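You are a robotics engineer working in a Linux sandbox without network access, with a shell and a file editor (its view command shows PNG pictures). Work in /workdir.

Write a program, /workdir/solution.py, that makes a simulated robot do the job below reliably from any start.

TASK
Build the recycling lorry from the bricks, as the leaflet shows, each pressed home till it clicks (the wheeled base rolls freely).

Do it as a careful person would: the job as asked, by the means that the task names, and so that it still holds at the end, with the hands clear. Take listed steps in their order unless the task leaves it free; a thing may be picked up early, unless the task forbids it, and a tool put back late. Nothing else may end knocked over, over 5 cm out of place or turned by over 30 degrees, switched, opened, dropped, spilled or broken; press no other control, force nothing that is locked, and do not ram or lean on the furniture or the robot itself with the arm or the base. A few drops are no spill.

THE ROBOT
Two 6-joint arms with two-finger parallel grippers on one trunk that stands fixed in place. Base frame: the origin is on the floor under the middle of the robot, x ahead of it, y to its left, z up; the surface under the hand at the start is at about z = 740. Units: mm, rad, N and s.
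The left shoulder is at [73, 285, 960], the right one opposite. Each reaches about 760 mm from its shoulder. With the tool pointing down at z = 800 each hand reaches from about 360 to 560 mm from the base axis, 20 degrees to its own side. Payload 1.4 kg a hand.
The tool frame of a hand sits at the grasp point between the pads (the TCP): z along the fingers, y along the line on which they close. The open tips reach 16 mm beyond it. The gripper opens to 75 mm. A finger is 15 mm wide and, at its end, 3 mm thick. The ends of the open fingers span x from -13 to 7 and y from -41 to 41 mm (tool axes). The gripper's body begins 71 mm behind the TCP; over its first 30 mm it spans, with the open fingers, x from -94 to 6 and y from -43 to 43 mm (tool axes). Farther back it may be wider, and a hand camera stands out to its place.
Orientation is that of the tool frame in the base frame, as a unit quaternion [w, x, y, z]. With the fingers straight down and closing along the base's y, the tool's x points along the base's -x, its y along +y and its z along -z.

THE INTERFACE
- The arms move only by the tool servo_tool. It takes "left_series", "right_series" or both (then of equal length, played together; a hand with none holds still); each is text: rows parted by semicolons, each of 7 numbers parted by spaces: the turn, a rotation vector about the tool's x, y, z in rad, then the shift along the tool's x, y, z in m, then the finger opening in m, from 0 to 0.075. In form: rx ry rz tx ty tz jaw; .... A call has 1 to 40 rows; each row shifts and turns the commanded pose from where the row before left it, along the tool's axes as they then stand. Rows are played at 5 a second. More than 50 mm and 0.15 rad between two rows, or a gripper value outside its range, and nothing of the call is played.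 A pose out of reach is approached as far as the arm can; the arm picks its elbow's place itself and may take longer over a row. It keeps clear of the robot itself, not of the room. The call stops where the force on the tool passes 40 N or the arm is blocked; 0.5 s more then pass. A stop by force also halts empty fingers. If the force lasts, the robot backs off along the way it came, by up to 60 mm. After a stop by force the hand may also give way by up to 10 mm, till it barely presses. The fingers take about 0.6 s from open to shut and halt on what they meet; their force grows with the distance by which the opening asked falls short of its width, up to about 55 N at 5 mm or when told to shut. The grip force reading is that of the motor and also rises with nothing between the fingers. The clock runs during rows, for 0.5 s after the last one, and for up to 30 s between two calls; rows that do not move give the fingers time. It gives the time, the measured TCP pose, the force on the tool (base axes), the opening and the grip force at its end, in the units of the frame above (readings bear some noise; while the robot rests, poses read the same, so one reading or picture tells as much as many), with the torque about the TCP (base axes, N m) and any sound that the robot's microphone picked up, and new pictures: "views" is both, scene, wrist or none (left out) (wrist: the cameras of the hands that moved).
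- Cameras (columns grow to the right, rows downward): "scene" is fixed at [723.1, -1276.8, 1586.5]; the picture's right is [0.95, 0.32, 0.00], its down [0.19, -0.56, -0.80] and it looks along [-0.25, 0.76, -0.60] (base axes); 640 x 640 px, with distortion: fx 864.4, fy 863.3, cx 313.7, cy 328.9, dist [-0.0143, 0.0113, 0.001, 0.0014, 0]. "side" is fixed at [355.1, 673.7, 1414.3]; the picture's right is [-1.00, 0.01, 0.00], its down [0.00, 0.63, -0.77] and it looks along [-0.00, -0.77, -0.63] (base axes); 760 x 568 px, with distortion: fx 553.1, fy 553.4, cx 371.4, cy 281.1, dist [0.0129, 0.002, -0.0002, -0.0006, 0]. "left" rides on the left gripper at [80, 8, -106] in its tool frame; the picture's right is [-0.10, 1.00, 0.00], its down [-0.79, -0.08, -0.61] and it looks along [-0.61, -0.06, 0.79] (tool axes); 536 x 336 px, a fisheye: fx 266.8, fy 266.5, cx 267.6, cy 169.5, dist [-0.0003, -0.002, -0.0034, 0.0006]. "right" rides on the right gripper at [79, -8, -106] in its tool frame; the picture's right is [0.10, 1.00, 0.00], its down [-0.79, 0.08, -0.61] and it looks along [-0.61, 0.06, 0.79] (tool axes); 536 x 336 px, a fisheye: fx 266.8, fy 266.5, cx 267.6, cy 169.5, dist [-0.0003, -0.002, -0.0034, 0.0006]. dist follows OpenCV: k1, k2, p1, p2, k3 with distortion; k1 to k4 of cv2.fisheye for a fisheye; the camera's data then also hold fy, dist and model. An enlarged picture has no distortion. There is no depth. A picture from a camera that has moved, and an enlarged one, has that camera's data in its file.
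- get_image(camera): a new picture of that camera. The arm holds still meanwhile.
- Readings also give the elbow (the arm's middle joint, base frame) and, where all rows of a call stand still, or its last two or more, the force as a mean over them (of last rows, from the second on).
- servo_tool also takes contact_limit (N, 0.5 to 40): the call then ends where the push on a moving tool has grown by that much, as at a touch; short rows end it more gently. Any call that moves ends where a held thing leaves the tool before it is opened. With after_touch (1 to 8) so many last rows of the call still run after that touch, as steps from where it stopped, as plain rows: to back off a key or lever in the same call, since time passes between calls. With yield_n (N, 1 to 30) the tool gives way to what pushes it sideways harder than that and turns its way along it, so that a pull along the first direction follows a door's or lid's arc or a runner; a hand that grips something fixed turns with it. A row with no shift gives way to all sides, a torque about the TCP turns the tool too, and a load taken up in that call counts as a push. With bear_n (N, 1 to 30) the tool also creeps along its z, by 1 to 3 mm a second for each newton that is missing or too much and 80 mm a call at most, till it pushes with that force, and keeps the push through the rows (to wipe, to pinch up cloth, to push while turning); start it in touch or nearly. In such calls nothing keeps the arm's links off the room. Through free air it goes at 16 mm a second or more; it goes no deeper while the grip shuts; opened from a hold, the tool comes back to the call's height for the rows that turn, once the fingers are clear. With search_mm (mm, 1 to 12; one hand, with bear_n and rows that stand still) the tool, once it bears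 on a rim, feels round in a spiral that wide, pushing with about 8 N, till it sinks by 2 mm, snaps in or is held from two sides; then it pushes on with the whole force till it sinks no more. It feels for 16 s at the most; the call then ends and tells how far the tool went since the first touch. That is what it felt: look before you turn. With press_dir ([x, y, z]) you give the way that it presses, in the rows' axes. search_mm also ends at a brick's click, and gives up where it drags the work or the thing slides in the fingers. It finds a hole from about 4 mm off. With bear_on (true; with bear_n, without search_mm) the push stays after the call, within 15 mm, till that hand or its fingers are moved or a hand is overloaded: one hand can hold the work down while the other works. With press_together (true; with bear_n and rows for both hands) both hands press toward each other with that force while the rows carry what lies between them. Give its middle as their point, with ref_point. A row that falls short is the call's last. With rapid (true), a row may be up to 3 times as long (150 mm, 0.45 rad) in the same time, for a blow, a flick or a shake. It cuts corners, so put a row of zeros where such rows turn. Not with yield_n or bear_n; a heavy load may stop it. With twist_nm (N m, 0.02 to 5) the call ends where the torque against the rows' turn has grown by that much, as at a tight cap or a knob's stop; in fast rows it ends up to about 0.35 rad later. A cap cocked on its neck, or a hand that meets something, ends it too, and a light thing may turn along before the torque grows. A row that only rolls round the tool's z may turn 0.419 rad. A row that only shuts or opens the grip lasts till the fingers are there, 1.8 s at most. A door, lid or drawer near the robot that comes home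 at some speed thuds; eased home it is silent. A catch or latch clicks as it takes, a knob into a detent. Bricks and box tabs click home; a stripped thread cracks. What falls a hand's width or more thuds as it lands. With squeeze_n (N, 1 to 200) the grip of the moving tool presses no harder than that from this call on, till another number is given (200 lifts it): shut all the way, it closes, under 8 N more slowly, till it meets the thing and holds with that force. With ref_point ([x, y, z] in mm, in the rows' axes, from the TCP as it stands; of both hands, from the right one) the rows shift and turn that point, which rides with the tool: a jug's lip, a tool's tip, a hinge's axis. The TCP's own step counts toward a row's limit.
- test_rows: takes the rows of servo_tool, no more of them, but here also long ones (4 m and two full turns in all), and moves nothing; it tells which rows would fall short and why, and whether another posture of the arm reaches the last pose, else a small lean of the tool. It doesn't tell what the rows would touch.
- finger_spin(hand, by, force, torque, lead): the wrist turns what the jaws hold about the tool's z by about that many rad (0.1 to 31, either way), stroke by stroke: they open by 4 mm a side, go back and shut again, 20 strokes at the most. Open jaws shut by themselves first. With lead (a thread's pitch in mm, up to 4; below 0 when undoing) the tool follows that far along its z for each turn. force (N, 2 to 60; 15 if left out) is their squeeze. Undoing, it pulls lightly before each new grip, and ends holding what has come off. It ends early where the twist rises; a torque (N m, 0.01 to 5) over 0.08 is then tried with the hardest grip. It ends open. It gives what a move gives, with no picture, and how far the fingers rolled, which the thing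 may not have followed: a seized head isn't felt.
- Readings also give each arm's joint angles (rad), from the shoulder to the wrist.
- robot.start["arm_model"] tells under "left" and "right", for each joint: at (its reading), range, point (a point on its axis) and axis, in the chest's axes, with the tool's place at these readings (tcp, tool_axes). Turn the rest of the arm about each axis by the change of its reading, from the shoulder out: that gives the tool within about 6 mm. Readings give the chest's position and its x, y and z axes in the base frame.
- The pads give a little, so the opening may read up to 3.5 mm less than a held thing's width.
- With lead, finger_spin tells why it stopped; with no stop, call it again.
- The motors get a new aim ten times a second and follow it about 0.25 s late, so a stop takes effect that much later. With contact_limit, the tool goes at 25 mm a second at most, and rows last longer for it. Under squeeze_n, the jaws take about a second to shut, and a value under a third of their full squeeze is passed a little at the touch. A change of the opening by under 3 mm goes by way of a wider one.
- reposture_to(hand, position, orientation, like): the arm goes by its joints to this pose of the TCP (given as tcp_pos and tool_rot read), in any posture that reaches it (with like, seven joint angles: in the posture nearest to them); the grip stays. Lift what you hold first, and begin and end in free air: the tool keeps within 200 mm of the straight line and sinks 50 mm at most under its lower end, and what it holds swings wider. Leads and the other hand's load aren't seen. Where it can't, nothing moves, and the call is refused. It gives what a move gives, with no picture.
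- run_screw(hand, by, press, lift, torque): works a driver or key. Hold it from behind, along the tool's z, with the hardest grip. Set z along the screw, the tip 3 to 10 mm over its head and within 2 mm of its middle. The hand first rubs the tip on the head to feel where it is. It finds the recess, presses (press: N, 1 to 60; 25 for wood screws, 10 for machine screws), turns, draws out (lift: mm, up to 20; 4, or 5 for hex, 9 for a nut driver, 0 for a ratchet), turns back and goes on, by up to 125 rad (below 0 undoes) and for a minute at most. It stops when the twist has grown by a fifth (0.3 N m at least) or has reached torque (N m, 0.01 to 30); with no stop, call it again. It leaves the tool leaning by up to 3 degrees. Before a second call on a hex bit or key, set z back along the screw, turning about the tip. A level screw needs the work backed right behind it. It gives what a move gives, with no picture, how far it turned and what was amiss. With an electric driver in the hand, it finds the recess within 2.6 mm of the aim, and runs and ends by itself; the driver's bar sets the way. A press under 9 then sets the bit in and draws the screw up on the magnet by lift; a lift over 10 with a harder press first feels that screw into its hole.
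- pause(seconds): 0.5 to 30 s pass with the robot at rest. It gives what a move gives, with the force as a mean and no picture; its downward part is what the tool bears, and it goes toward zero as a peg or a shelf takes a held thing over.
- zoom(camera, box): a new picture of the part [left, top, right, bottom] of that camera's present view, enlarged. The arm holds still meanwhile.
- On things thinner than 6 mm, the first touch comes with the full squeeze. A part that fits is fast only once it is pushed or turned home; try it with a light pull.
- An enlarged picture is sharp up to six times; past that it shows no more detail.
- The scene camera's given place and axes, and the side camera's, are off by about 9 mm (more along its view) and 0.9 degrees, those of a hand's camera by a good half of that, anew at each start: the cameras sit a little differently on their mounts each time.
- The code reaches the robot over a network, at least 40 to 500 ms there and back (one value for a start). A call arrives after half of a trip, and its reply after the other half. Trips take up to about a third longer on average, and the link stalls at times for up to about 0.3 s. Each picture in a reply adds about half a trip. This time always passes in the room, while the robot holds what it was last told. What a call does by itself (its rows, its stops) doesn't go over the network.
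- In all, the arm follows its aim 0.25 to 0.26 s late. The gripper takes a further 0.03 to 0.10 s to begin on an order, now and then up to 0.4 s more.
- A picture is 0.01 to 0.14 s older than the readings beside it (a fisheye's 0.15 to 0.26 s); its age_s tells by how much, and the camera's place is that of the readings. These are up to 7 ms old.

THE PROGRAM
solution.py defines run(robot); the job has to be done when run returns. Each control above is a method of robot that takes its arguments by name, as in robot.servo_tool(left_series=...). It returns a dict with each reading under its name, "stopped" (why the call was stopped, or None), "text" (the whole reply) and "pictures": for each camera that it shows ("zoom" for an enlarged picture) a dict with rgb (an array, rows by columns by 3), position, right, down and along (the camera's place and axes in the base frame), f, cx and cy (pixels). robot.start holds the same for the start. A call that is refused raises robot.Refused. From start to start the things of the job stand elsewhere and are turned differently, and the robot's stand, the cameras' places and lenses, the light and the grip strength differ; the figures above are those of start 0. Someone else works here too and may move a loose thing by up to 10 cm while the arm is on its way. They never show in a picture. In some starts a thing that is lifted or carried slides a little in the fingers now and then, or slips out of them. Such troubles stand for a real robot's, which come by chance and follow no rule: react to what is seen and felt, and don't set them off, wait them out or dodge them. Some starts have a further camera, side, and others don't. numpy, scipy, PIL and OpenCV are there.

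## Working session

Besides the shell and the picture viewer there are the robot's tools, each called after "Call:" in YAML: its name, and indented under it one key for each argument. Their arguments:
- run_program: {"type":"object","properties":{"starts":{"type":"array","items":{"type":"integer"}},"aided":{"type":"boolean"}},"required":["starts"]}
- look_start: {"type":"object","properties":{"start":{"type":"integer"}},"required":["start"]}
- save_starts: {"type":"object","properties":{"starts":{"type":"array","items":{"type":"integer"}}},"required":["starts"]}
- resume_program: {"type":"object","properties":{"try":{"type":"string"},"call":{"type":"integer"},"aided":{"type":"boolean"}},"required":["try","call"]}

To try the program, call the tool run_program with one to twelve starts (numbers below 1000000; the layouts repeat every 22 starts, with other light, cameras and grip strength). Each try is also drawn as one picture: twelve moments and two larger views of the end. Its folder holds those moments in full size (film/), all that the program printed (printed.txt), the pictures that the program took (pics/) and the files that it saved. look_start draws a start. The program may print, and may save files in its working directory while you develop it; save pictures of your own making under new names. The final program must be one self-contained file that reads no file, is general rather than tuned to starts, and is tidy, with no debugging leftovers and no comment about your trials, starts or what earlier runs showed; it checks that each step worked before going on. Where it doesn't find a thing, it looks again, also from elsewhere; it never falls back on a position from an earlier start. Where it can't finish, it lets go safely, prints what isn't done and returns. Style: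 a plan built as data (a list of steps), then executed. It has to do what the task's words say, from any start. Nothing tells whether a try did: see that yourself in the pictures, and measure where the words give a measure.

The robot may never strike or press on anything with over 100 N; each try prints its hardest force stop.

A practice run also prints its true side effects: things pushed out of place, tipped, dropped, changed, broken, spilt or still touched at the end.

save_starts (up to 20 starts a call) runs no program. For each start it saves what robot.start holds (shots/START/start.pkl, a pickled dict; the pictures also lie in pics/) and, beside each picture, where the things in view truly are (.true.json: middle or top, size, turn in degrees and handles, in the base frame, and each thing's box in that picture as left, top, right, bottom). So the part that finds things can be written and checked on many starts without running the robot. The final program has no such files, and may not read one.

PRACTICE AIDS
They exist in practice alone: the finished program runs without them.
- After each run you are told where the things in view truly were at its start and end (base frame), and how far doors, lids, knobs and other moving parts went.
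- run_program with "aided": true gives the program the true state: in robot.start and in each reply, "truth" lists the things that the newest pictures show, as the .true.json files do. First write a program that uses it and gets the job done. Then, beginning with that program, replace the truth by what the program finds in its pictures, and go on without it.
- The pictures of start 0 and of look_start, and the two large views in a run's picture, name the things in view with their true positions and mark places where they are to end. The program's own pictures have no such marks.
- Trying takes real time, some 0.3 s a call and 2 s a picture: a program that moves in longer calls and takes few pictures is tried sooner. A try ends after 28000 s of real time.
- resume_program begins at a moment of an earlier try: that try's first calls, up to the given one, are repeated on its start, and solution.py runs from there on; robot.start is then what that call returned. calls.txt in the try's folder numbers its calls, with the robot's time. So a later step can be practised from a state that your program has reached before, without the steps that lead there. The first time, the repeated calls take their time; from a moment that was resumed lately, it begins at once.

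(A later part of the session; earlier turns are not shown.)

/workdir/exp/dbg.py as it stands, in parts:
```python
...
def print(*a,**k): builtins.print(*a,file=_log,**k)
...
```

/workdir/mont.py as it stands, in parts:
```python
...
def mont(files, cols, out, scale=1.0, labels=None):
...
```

```bash
cd /workdir && cat exp/dbg.py exp/head.py exp/e10.py exp/e11.py exp/e12.py dev.py dm.py mont.py last.sh; ls; ls runs
```

```text
import pickle, time, os
np.set_printoptions(precision=2, suppress=True, linewidth=200)
cv2.setNumThreads(1)
def notes(text): return [l for l in text.split('\n') if not re.match(r'(left_|right_|chest|clock|\w+ joints allow)',l)]
def fmt(T): return f'{T[:3,3]} yaw {yaw_of(T)/DEG:.1f} up {T[:2,2]/DEG}'
def sd(d): return f'{d[:3].round(1)} {(d[3:]/DEG).round(1)}'
_n=[0]
def show(view,items,name):
    im=view.rgb[...,::-1].copy()
    for body,T in items:
        e,s=view.support(body,T)
        if not len(e): continue
        for p,w in zip(view.trace(e,T)[0],s): cv2.circle(im,tuple(np.round(p*16).astype(int)),12,(0,255,0) if w>.4 else (255,0,255),-1,cv2.LINE_AA,4)
    _n[0]+=1; cv2.putText(im,f'{_n[0]} {name}',(4,530),0,.6,(0,255,255),2); os.makedirs('dbg',exist_ok=True); cv2.imwrite(f'dbg/{_n[0]:03d}.jpg',im)
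def true_pose(t):
    c=t['centre']; return flat(c[0],c[1],t['foot_top_z'][0],(t['yaw']+(0 if 'base' in t['name'] or 'slope' in t['name'] else 90))*DEG)
import builtins, traceback, sys
START=int(os.getcwd().split('start')[-1]) if 'start' in os.getcwd() else 0
_log=open('log.txt','a',buffering=1) if 'start' in os.getcwd() else sys.stdout
def print(*a,**k): builtins.print(*a,file=_log,**k)
def notes(text): return [l for l in text.split('\n') if l and not re.match(r'(left_|right_|chest|clock|head pan|\w+ joints allow)',l)]
def guarded(f):
    def run(robot):
        try: f(robot)
        except Exception as e: print(traceback.format_exc()); builtins.print('EXC',repr(e)[:100])
    return run
def locate(arm,body,W,radius,search=25,name='',slips=(0,)):
    v=arm.look(apply(W,[0,0,20]),radius)
    T,s=v.find(body,[inverse(v.camera)@W@flat(0,0,dz,a*DEG) for a in (-4,0,4) for dz in (-6,0,6)],search)
    if len(slips)>1:
        f=[v.fit(body,T@pose(X*d),1.0) for d in slips]; T,s=max(f,key=lambda k:k[1])
    show(v,[(body,T)],name)
    print('locate',name,round(s,2),fmt(v.camera@T)); assert s>0.4; return v.camera@T
def go(arm,T,jaw=None,wig=True,**k):
    aims=arm.line(T); t=arm.play(aims+(arm.wiggle(aims[-1]) if wig else []),jaw,**k)
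    if notes(t): print('  go',notes(t))
    return t
def resync(arm,robot,lift=25):
    goal=shifted(arm.command,Z*lift); w=Rotation.from_matrix(goal[:3,:3]).as_quat()
    r=robot.reposture_to(hand=arm.side,position=list(goal[:3,3]),orientation=[w[3],*w[:3]]); arm.command=goal; arm._take(r); arm.synced=True
def setup(robot):
    L=Arm(robot,'left'); go(L,hand_pose([300,420,960],.3),wig=False)
    arm=Arm(robot,'right'); vs=[]
    for p in ([330,-430,880],[300,-580,880],[400,-560,880],[350,-250,880]):
        go(arm,hand_pose(p,0,12*DEG),wig=False); vs.append(arm.look_at_tips())
    assert arm.fit_tips(vs)
    base=true_pose([t for t in robot.start['truth'] if 'base' in t['name']][0]); base=base@flat(0,0,0,np.pi*(abs(yaw_of(base))>np.pi/2))
    go(arm,base@hand_pose([0,0,130],0,0)); base=locate(arm,SHAPES['base'],base,130,name='base',slips=(-32,-16,0,16,32))
    return L,arm,base
def fetch(robot,arm,t0,body,grip):
    for attempt in range(2):
        W=true_pose(t0); W=W@flat(0,0,0,np.pi*(abs(wrap(yaw_of(W)-np.arctan2(W[1,3]+300,W[0,3]-60)))>np.pi/2))
        go(arm,shifted(W@grip,Z*110),WIDE,wig=False); go(arm,shifted(W@grip,Z*50),WIDE)
        try: W=locate(arm,body,W,50,name='far'); break
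        except AssertionError:
            t0=min([t for t in robot.get_image(camera='right')['truth'] if t['name']==t0['name']],key=lambda t:length(np.array(t['centre'])-t0['centre']))
    go(arm,shifted(W@grip,Z*22)); W=locate(arm,body,W,40,6,'near')
    go(arm,W@grip); arm.play([arm.aim],0); assert 43<arm.opening<49
    go(arm,shifted(W@grip,Z*110),wig=False)
    v=arm.look(apply(arm.tool,TIP),50); T,s=v.find(body,[inverse(arm.eye)@inverse(grip)],8); show(v,[(body,T)],'held'); held=arm.eye@T
    print('held',round(s,2),sd(difference(inverse(grip),held))); assert s>.4
    return held
@guarded
def run(robot):
    L,arm,base=setup(robot); lorry=SHAPES['base']; brick=SHAPES['brick']
    cand=[t for t in robot.start['truth'] if 'two-by-three brick' in t['name'] and t['centre'][0]>280 and np.hypot(t['centre'][0]-60,t['centre'][1]+300)<440 and t.get('tilt',0)<5]
    mode=START//22%2; rng=np.random.default_rng(START); grip=hand_pose([0,0,5],0,12*DEG)
    for t0,slot in zip(cand,(64,24-8,-32)):
        print('=====',t0['name'],slot); held=fetch(robot,arm,t0,brick,grip); seat=pose([slot,0,32])
        go(arm,base@seat@pose(Z*60)@inverse(held),wig=False); go(arm,base@seat@pose(Z*35)@inverse(held),wig=False)
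        def measure(name,search=3,keep=True):
            nonlocal held,base
            v=arm.look(apply(base@seat,[-8,0,10]),55); T,s=v.find(brick,[inverse(arm.eye)@held],2,1.0,tries=1); held=arm.eye@T
            v.screens.append((brick.moved(T),1.0)); B,s2=v.find(lorry,[inverse(v.camera)@base@pose(Z*z) for z in (0,-4,4)],search,tries=2)
            v.screens.pop(); show(v,[(brick,T),(lorry,B)],name); d=difference(B@seat,T); print('M',name,d[:3].round(2),(d[3:]/DEG).round(1),'base',apply(inverse(base),(v.camera@B)[:3,3]).round(1),'F',(arm.force@base[:3,:3]).round(0),round(s,2),round(s2,2))
            if keep: base=v.camera@B
            assert s>.4 and s2>.4; return d
        measure('high',7); go(arm,base@seat@pose(Z*14)@inverse(held)); measure('h14',5); t=''; bias=np.zeros(3)
        for k in range(12):
            go(arm,base@seat@pose(Z*9-bias)@inverse(held)); measure('hover',6)
            q=arm.angles_for(base@seat@pose(Z*4-bias)@inverse(held)); P=(base@seat)[:3,3]; ey=base[:3,1]
            arm.play([q,q,arm.push_aim(q,-Z*3,P)]+[arm.push_aim(q,-Z*4,P)]); d=measure('touch',5,False); bias[:2]+=0.4*d[:2]
            if d[2]>4.1 and mode==0:
                for f in (-4,-7,4,7):
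                    arm.play([arm.push_aim(q,-Z*4+ey*f*w*np.sign(d[1]),P) for w in (.3,.6,.8,1)]); e=measure(f'sweep{f}',5,False)
                    if e[2]<4.1: break
                d=e
            elif d[2]>4.1:
                down=-arm.command[2,:3]
                r=robot.servo_tool(right_series='0 0 0 0 0 0 0;0 0 0 0 0 0 0',bear_n=25,search_mm=3,press_dir=[float(c) for c in down]); t=r['text']; print(notes(t))
                arm.command=arm._reading(r); arm._take(r); d=measure('searched',7,False)
                if d[2]>4.1: resync(arm,robot)
            if d[2]<4.1:
                q=arm.angles
                for F in (6,10,14,18,22,26,30,35):
                    if 'click' in t: break
                    t=arm.play([arm.push_aim(q,-Z*F,P)]*3); print(notes(t)); measure(f'F{F}',5,False)
                break
        if mode==0: arm.play([q]*2)
        t=arm.play([arm.aim],60); print(notes(t))
        if mode: resync(arm,robot,60)
        else: go(arm,shifted(arm.tool,Z*70),wig=False)
        lorry=lorry+brick.moved(seat); base=locate(arm,lorry,base,80,7,'after')
@guarded
def run(robot):
    L,arm,base=setup(robot); lorry=SHAPES['base']; brick=SHAPES['brick']
    cand=[t for t in robot.start['truth'] if 'two-by-three brick' in t['name'] and t['centre'][0]>280 and np.hypot(t['centre'][0]-60,t['centre'][1]+300)<440 and t.get('tilt',0)<5]
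    rng=np.random.default_rng(START); grip=hand_pose([0,0,5],0,12*DEG)
    held=fetch(robot,arm,cand[0],brick,grip); seat=pose([32,0,32])
    go(arm,base@seat@pose(Z*60)@inverse(held),wig=False); go(arm,base@seat@pose(Z*35)@inverse(held),wig=False)
    def measure(name,search=3,keep=True):
        nonlocal held,base
        v=arm.look(apply(base@seat,[-8,0,10]),55); T,s=v.find(brick,[inverse(arm.eye)@held],2,1.0,tries=1); held=arm.eye@T
        v.screens.append((brick.moved(T),1.0)); B,s2=v.find(lorry,[inverse(v.camera)@base@pose(Z*z) for z in (0,-4,4)],search,tries=2)
        d=difference(B@seat,T)
        if keep: base=v.camera@B
        assert s>.4 and s2>.4; return d
    measure('high',7); go(arm,base@seat@pose(Z*14)@inverse(held)); measure('h14',5); out={}
    for rep in range(9):
      for var in range(7):
        go(arm,base@seat@pose([4,0,13])@inverse(held)); h=measure('hover',5); off=np.r_[rng.uniform(-.7,.7,2)+[4,0],0]
        Q=lambda z: arm.angles_for(base@seat@pose(off+Z*z)@inverse(held)); P=(base@seat)[:3,3]; q=Q(4.5); push=lambda F: arm.push_aim(q,-Z*F,P)
        sg=lambda k,a: DEAD_BAND*a*(-1)**k; side=np.abs(DEAD_BAND)*[1,0,0,0,1,1]
        if var==0: aims=arm.wiggle(Q(9))+[q,q,push(3),push(4)]
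        if var==1: aims=arm.wiggle(Q(20))+[Q(15),Q(10),q,push(4)]
        if var==2: aims=[Q(20)-side*2]*3+[Q(15)-side,Q(10),q+side*.6,push(4)+side*.6]
        if var==3: aims=[Q(10-.45*k)+sg(k,1.3*(1-k/14)) for k in range(13)]+[push(2),push(4)]
        if var==4: aims=[Q(10-.5*k)+sg(k,max(1.3-.15*k,.6)) for k in range(14)]+[push(2)+sg(0,.5),push(3)+sg(1,.3),push(4)]
        if var==5: aims=[Q(9-.2*k)+sg(k,1.3*(1-k/14)) for k in range(15)]+[push(4)]
        if var==6: aims=[Q(10-.14*k)+sg(k,1.5*(1-k/27)) for k in range(28)]+[push(4)]
        arm.play(aims); d=measure('touch',5,False); d[:3]-=off; out.setdefault(var,[]).append(d); print(var,d[:3].round(2),(d[3:]/DEG).round(1),arm.force.round(0))
    for var,d in out.items(): d=np.array(d); d[:,3:]/=DEG; builtins.print(var,'mean',d.mean(0).round(1),'sd',d.std(0,ddof=1).round(2))
@guarded
def run(robot):
    arms=[Arm(robot,s) for s in ('left','right')]; out=[]
    def goto(arm,r,az,z,yaw=0):
        az=-arm.sign*az*DEG; T=hand_pose([*(arm.chain.foot[:2]+r*np.array([np.cos(az),np.sin(az)])),z],az-arm.sign*yaw*DEG)
        try: arm.play(arm.solve(np.array(arm.swing(arm.tool_at(arm.aim),T)))[0].tolist()+[arm.solve(T)[0]])
        except Trouble as e: print(arm.side,r,az,e)
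    for arm in arms: goto(arm,230,-30,960)
    for arm in arms:
        vs=[]
        for r,az,z,yaw in ((230,-45,930,15),(400,-40,900,0),(400,-5,900,0),(400,30,900,0),(330,58,900,-30),(230,40,930,-30),(210,0,930,0)):
            goto(arm,r,az,z,yaw); rep=robot.get_image(camera=arm.side); p=rep['pictures'][arm.side]; vs.append(arm.look_at_tips())
            out.append(dict(side=arm.side,pic=p,strain=arm.strain,opening=arm.opening,truth=rep.get('truth')))
            if len(vs)>1 and len(vs)<8: s0=arm.sight.copy(); print(arm.side,len(vs),arm.fit_tips(vs),arm.sight); sight=arm.sight; arm.sight=s0
        out.append(dict(side=arm.side,sight=sight)); goto(arm,230,-30,960)
    pickle.dump((robot.start,out),open('survey.pkl','wb'))
import sys, json, glob, pickle, time, numpy as np, cv2
for _f in sorted(glob.glob('/workdir/src/[a-y]_*.py')): exec(compile(open(_f).read(),_f,'exec'))
from mont import mont
np.set_printoptions(precision=2, suppress=True, linewidth=200)
def loadpic(f):
    d=json.load(open(f[:-4]+'.json')); d={k:(np.array(v) if isinstance(v,list) else v) for k,v in d.items()}
    d['rgb']=cv2.imread(f)[...,::-1].copy(); return d
def camT(p):
    R=np.c_[p['right'],p['down'],p['along']]; u,_,v=np.linalg.svd(R); return pose(p['position'],u@v)
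def draw(view,items,k=1,im=None):
    im=cv2.resize(view.rgb[...,::-1],None,fx=k,fy=k,interpolation=cv2.INTER_CUBIC) if im is None else im
    for body,T in items:
        e,s=view.support(body,T)
        if not len(e): continue
        px=view.trace(e,T)[0]
        for p,w in zip(px,s): cv2.circle(im,tuple(np.round(((p+.5)*k-.5)*16).astype(int)),14,(0,255,0) if w>.4 else (255,0,255),-1,cv2.LINE_AA,4)
    return im
def fmt(T): return f'{T[:3,3]} yaw {yaw_of(T)/DEG:.1f} up {T[:2,2]/DEG}'
class FakeRobot:
    def __init__(self,start): self.start=start
def set_arm(arm,pic,strain=0,opening=75):
    arm.angles=arm.aim=arm.chain.solve(camera_pose(pic)@inverse(arm.mount))[0]; arm.strain=strain; arm.opening=opening
import sys,glob
from mont import *
d=sys.argv[1]; f=sorted(glob.glob(d+'/dbg/*.jpg')); a=int(sys.argv[2]) if len(sys.argv)>2 else 1; b=int(sys.argv[3]) if len(sys.argv)>3 else a+23
f=f[a-1:b]; cols=4 if len(f)<=12 else 6
mont(f,cols,'/workdir/v/a.png',float(sys.argv[4]) if len(sys.argv)>4 else (0.75 if cols==4 else 0.55))
import sys, numpy as np, cv2
def mont(files, cols, out, scale=1.0, labels=None):
    ims=[]
    for i,f in enumerate(files):
        im=cv2.imread(f) if isinstance(f,str) else f
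        if im is None: im=np.zeros((100,100,3),np.uint8)
        if scale!=1: im=cv2.resize(im,None,fx=scale,fy=scale,interpolation=cv2.INTER_AREA if scale<1 else cv2.INTER_CUBIC)
        im=im.copy()
        if labels: cv2.putText(im,str(labels[i]),(4,18),0,0.6,(0,255,255),2)
        ims.append(im)
    h=max(i.shape[0] for i in ims); w=max(i.shape[1] for i in ims)
    rows=(len(ims)+cols-1)//cols
    M=np.zeros((rows*h,cols*w,3),np.uint8)
    for k,im in enumerate(ims):
        r,c=divmod(k,cols); M[r*h:r*h+im.shape[0],c*w:c*w+im.shape[1]]=im
    cv2.imwrite(out,M)
#!/bin/bash
# last.sh [start] : folder of the newest run
ls -d /workdir/runs/*_start${1:-*} | tail -1
__pycache__
base.py
build.sh
dev.py
dm.py
err0.pkl
err11.pkl
err14.pkl
err4.pkl
exp
last.sh
mont.py
old
pics
plot.py
runs
shots
solution.py
src
start0
t1.pkl
t1.py
t10.py
t11.py
t2.py
t3.py
t4.py
t5.py
t6.py
t7.py
t8.py
t9.py
v
003_start3
004_start0
005_start0
006_start0
007_start0
007_start11
007_start14
007_start4
008_start7
009_start0
010_start0
011_start0
012_start0
013_start0
014_start0
014_start22
014_start44
015_start0
015_start22
015_start44
016_start21
016_start26
016_start4
017_start22
017_start4
018_start1
018_start25
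018_start51
018_start79
```

View /workdir/start0/pics/000_scene.png

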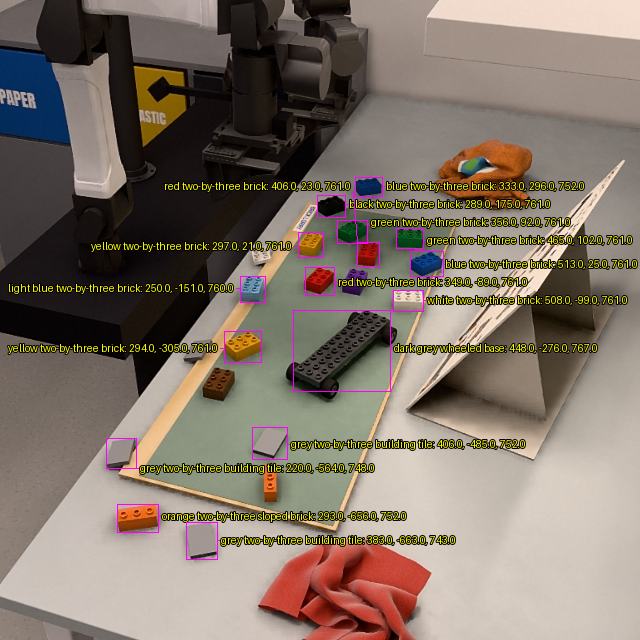

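View /workdir/start0/pics/000_side.png

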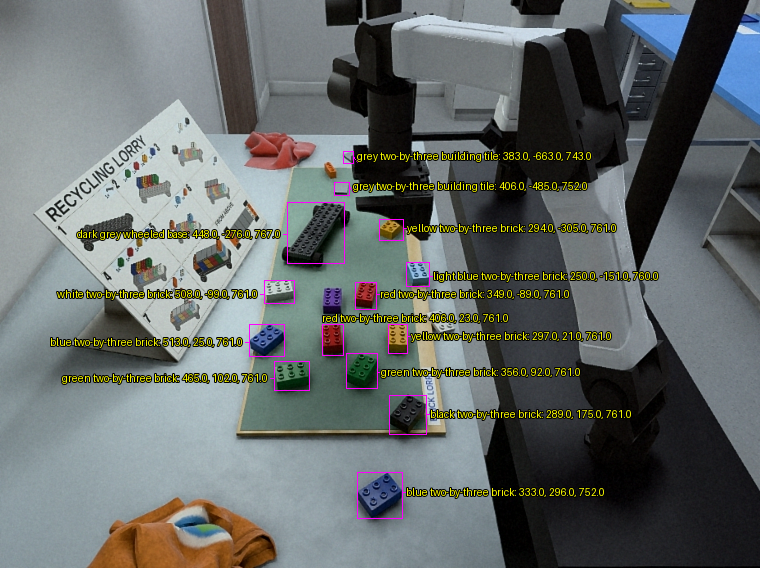

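```bash
cd /workdir && cat > t20.py <<'EOF'
from dev import *
st,out=pickle.load(open('runs/018_start25/survey.pkl','rb'))
ims=[o['pic']['rgb'][::-1,::-1,::-1] for o in out if 'pic' in o]
mont(ims,3,'v/a.png',1.0,labels=range(len(ims)))
print(out[0]['pic'].keys())
for t in st['truth']: print(t)
EOF
python3 t20.py
```

```text
dict_keys(['position', 'right', 'down', 'along', 'f', 'cx', 'cy', 'fy', 'dist', 'model', 'age_s', 'rgb'])
{'name': 'dark grey wheeled base', 'centre': [545.0, -173.0, 767.0], 'size': [192.0, 74.0, 36.0], 'yaw': 1.0, 'tilt': 0, 'foot_top_z': [749.0, 785.0]}
{'name': 'blue two-by-three brick', 'centre': [406.0, 72.0, 760.0], 'size': [48.0, 32.0, 23.0], 'yaw': 112.0, 'tilt': 2, 'foot_top_z': [748.0, 773.0]}
{'name': 'yellow two-by-three brick', 'centre': [590.0, -570.0, 761.0], 'size': [48.0, 32.0, 23.0], 'yaw': 104.0, 'tilt': 0, 'foot_top_z': [749.0, 772.0]}
{'name': 'red two-by-three brick', 'centre': [511.0, -36.0, 761.0], 'size': [48.0, 32.0, 23.0], 'yaw': 83.0, 'tilt': 0, 'foot_top_z': [749.0, 772.0]}
{'name': 'green two-by-three brick', 'centre': [581.0, 56.0, 761.0], 'size': [48.0, 32.0, 23.0], 'yaw': -168.0, 'tilt': 0, 'foot_top_z': [749.0, 772.0]}
{'name': 'black two-by-three brick', 'centre': [642.0, 117.0, 761.0], 'size': [48.0, 32.0, 23.0], 'yaw': 100.0, 'tilt': 0, 'foot_top_z': [749.0, 772.0]}
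{'name': 'white two-by-three brick', 'centre': [663.0, -4.0, 761.0], 'size': [48.0, 32.0, 23.0], 'yaw': 3.0, 'tilt': 0, 'foot_top_z': [749.0, 772.0]}
{'name': 'blue two-by-three brick', 'centre': [546.0, 252.0, 752.0], 'size': [48.0, 32.0, 23.0], 'yaw': -56.0, 'tilt': 0, 'foot_top_z': [740.0, 763.0]}
{'name': 'yellow two-by-three brick', 'centre': [392.0, 223.0, 752.0], 'size': [48.0, 32.0, 23.0], 'yaw': 174.0, 'tilt': 0, 'foot_top_z': [740.0, 763.0]}
{'name': 'red two-by-three brick', 'centre': [499.0, 98.0, 761.0], 'size': [48.0, 32.0, 23.0], 'yaw': 162.0, 'tilt': 0, 'foot_top_z': [749.0, 772.0]}
{'name': 'green two-by-three brick', 'centre': [439.0, -261.0, 761.0], 'size': [48.0, 32.0, 23.0], 'yaw': -22.0, 'tilt': 0, 'foot_top_z': [749.0, 772.0]}
{'name': 'orange two-by-three sloped brick', 'centre': [554.0, -429.0, 761.0], 'size': [32.0, 48.0, 23.0], 'yaw': 48.0, 'tilt': 0, 'foot_top_z': [749.0, 772.0]}
{'name': 'light blue two-by-three brick', 'centre': [404.0, -146.0, 760.0], 'size': [48.0, 32.0, 23.0], 'yaw': -119.0, 'tilt': 2, 'foot_top_z': [748.0, 773.0]}
{'name': 'grey two-by-three building tile', 'centre': [486.0, -533.0, 752.0], 'size': [48.0, 32.0, 6.0], 'yaw': -134.0, 'tilt': 0, 'foot_top_z': [749.0, 755.0]}
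{'name': 'grey two-by-three building tile', 'centre': [641.0, -440.0, 752.0], 'size': [48.0, 32.0, 6.0], 'yaw': -5.0, 'tilt': 0, 'foot_top_z': [749.0, 755.0]}
{'name': 'grey two-by-three building tile', 'centre': [628.0, -365.0, 752.0], 'size': [48.0, 32.0, 6.0], 'yaw': -111.0, 'tilt': 0, 'foot_top_z': [749.0, 755.0]}
```

View /workdir/v/a.png

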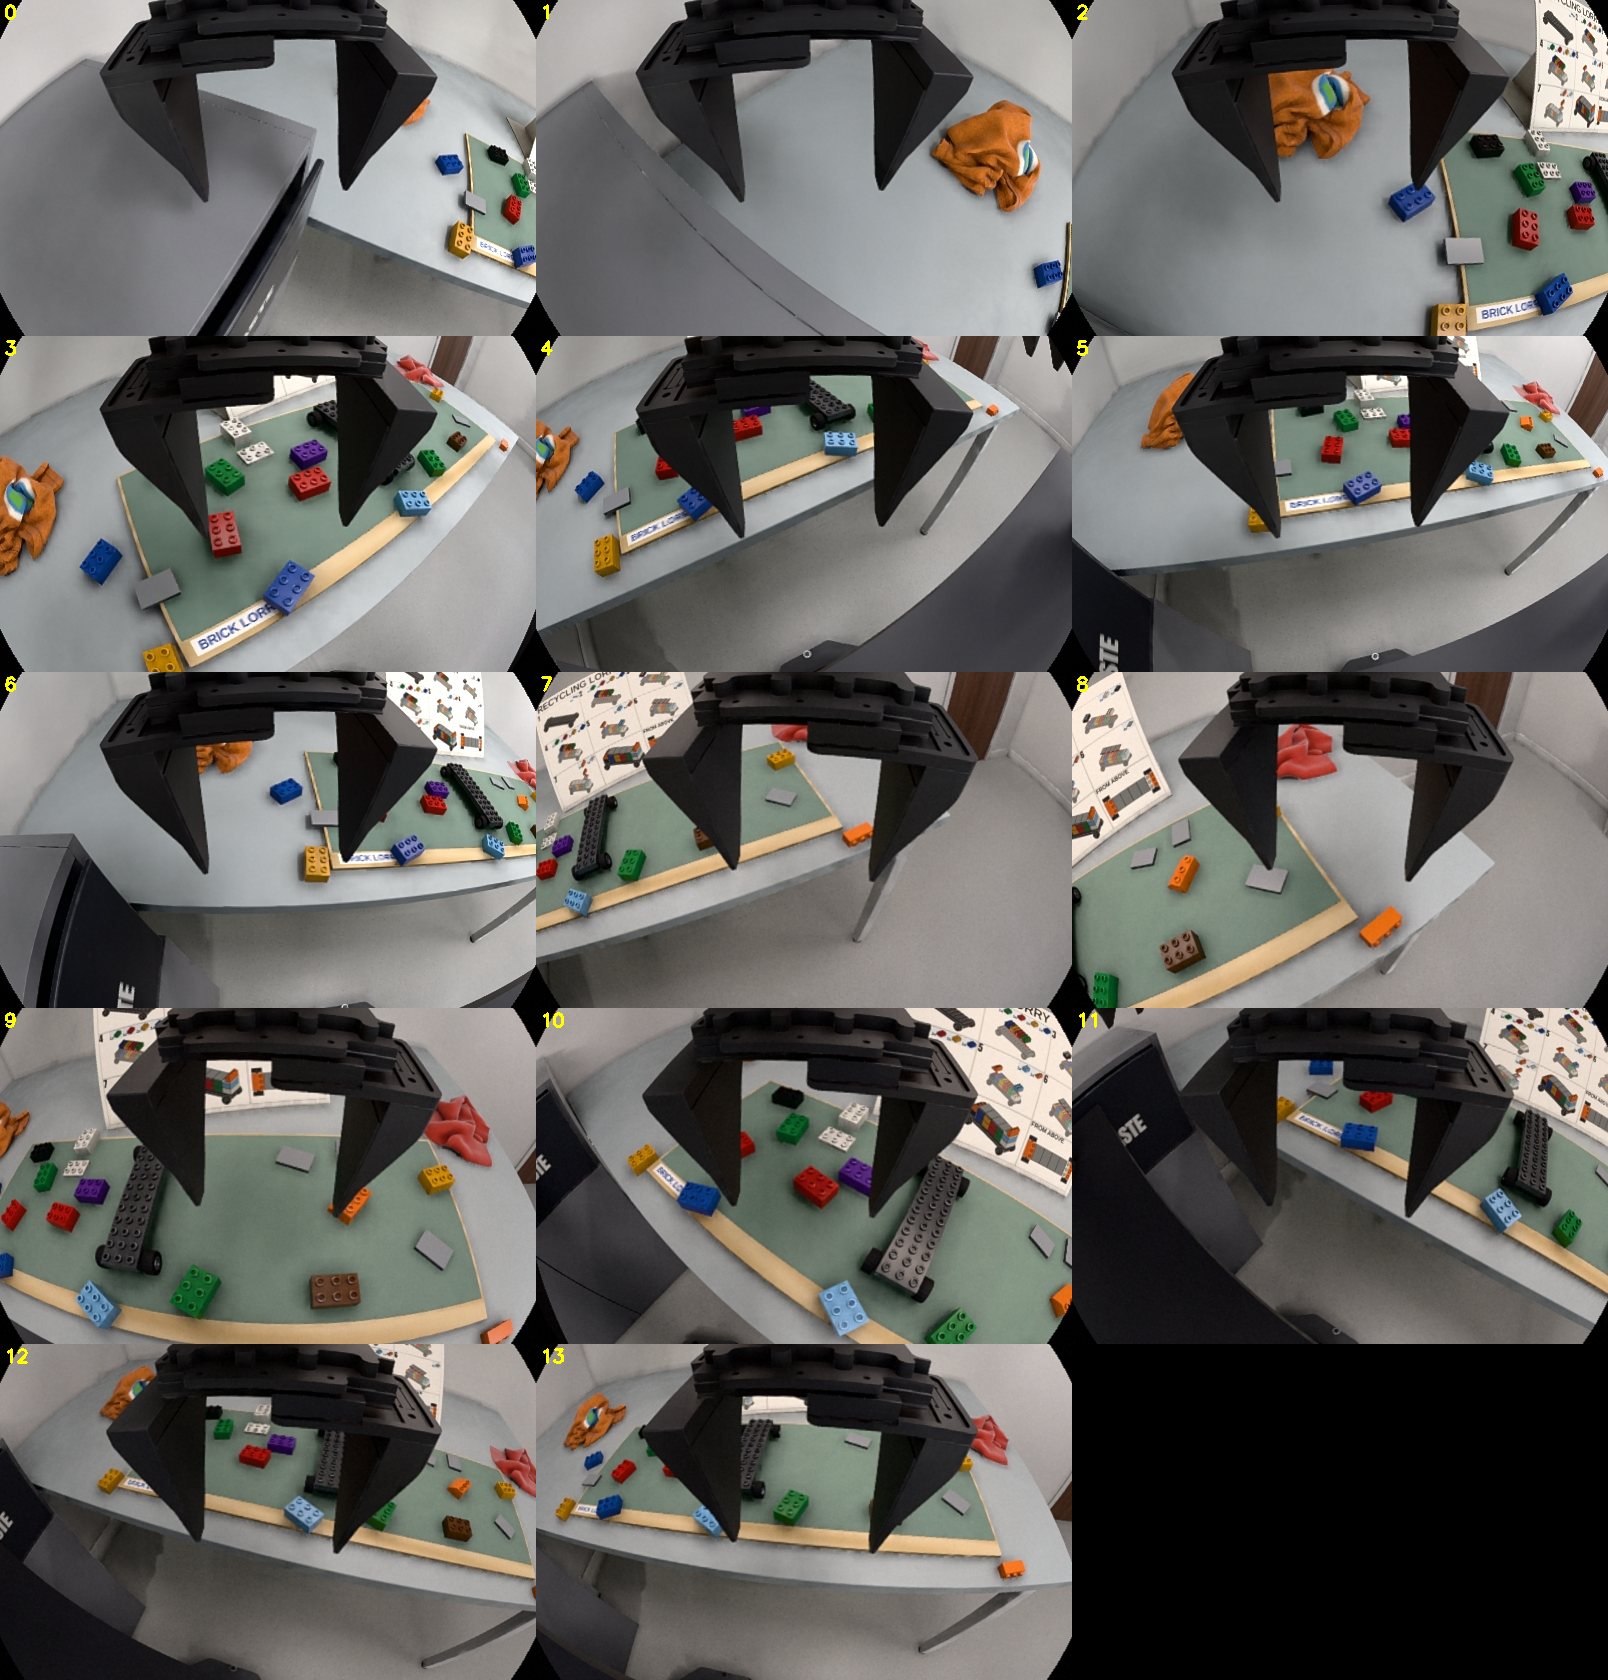

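```bash
cd /workdir && cat > t21.py <<'EOF'
from dev import *
st,out=pickle.load(open('runs/018_start25/survey.pkl','rb'))
ims=[o['pic']['rgb'][::-1,::-1,::-1] for o in out if 'pic' in o]
tiles=[cv2.resize(ims[8][215:295,270:350],None,fx=3,fy=3,interpolation=cv2.INTER_CUBIC)]; labs=['s25']
# orange blobs in all scene/side pictures
for s in range(22):
    for cam in ('scene','side'):
        f=glob.glob(f'shots/{s}/pics/*{cam}.png')
        if not f: continue
        im=cv2.imread(f[0]); hsv=cv2.cvtColor(im,cv2.COLOR_BGR2HSV)
        m=((hsv[...,0]>=5)&(hsv[...,0]<=17)&(hsv[...,1]>160)&(hsv[...,2]>100)).astype(np.uint8)
        n,l,stt,c=cv2.connectedComponentsWithStats(m)
        tr=json.load(open(f[0][:-4]+'.true.json'))
        tr=tr if isinstance(tr,list) else tr.get('things',tr)
        for k in range(1,n):
            if 40<stt[k,4]<900 and max(stt[k,2:4])<55:
                x,y=c[k]
                if any(('box' in t) and t['box'][0]<=x<=t['box'][2] and t['box'][1]<=y<=t['box'][3] for t in tr): continue
                crop=cv2.getRectSubPix(im,(48,48),(x,y)); tiles.append(cv2.resize(crop,(144,144),interpolation=cv2.INTER_CUBIC)); labs.append(f'{s}{cam[:2]}')
tiles[0]=cv2.resize(tiles[0],(144,144))
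mont(tiles,11,'v/a.png',1.0,labels=labs); print(len(tiles)); print(tr[0])
EOF
python3 t21.py
```

```text
202
{'name': 'dark grey wheeled base', 'centre': [487.0, -296.0, 767.0], 'size': [192.0, 74.0, 36.0], 'yaw': -106.0, 'tilt': 0, 'foot_top_z': [749.0, 785.0], 'box': [449, 297, 532, 368]}
```

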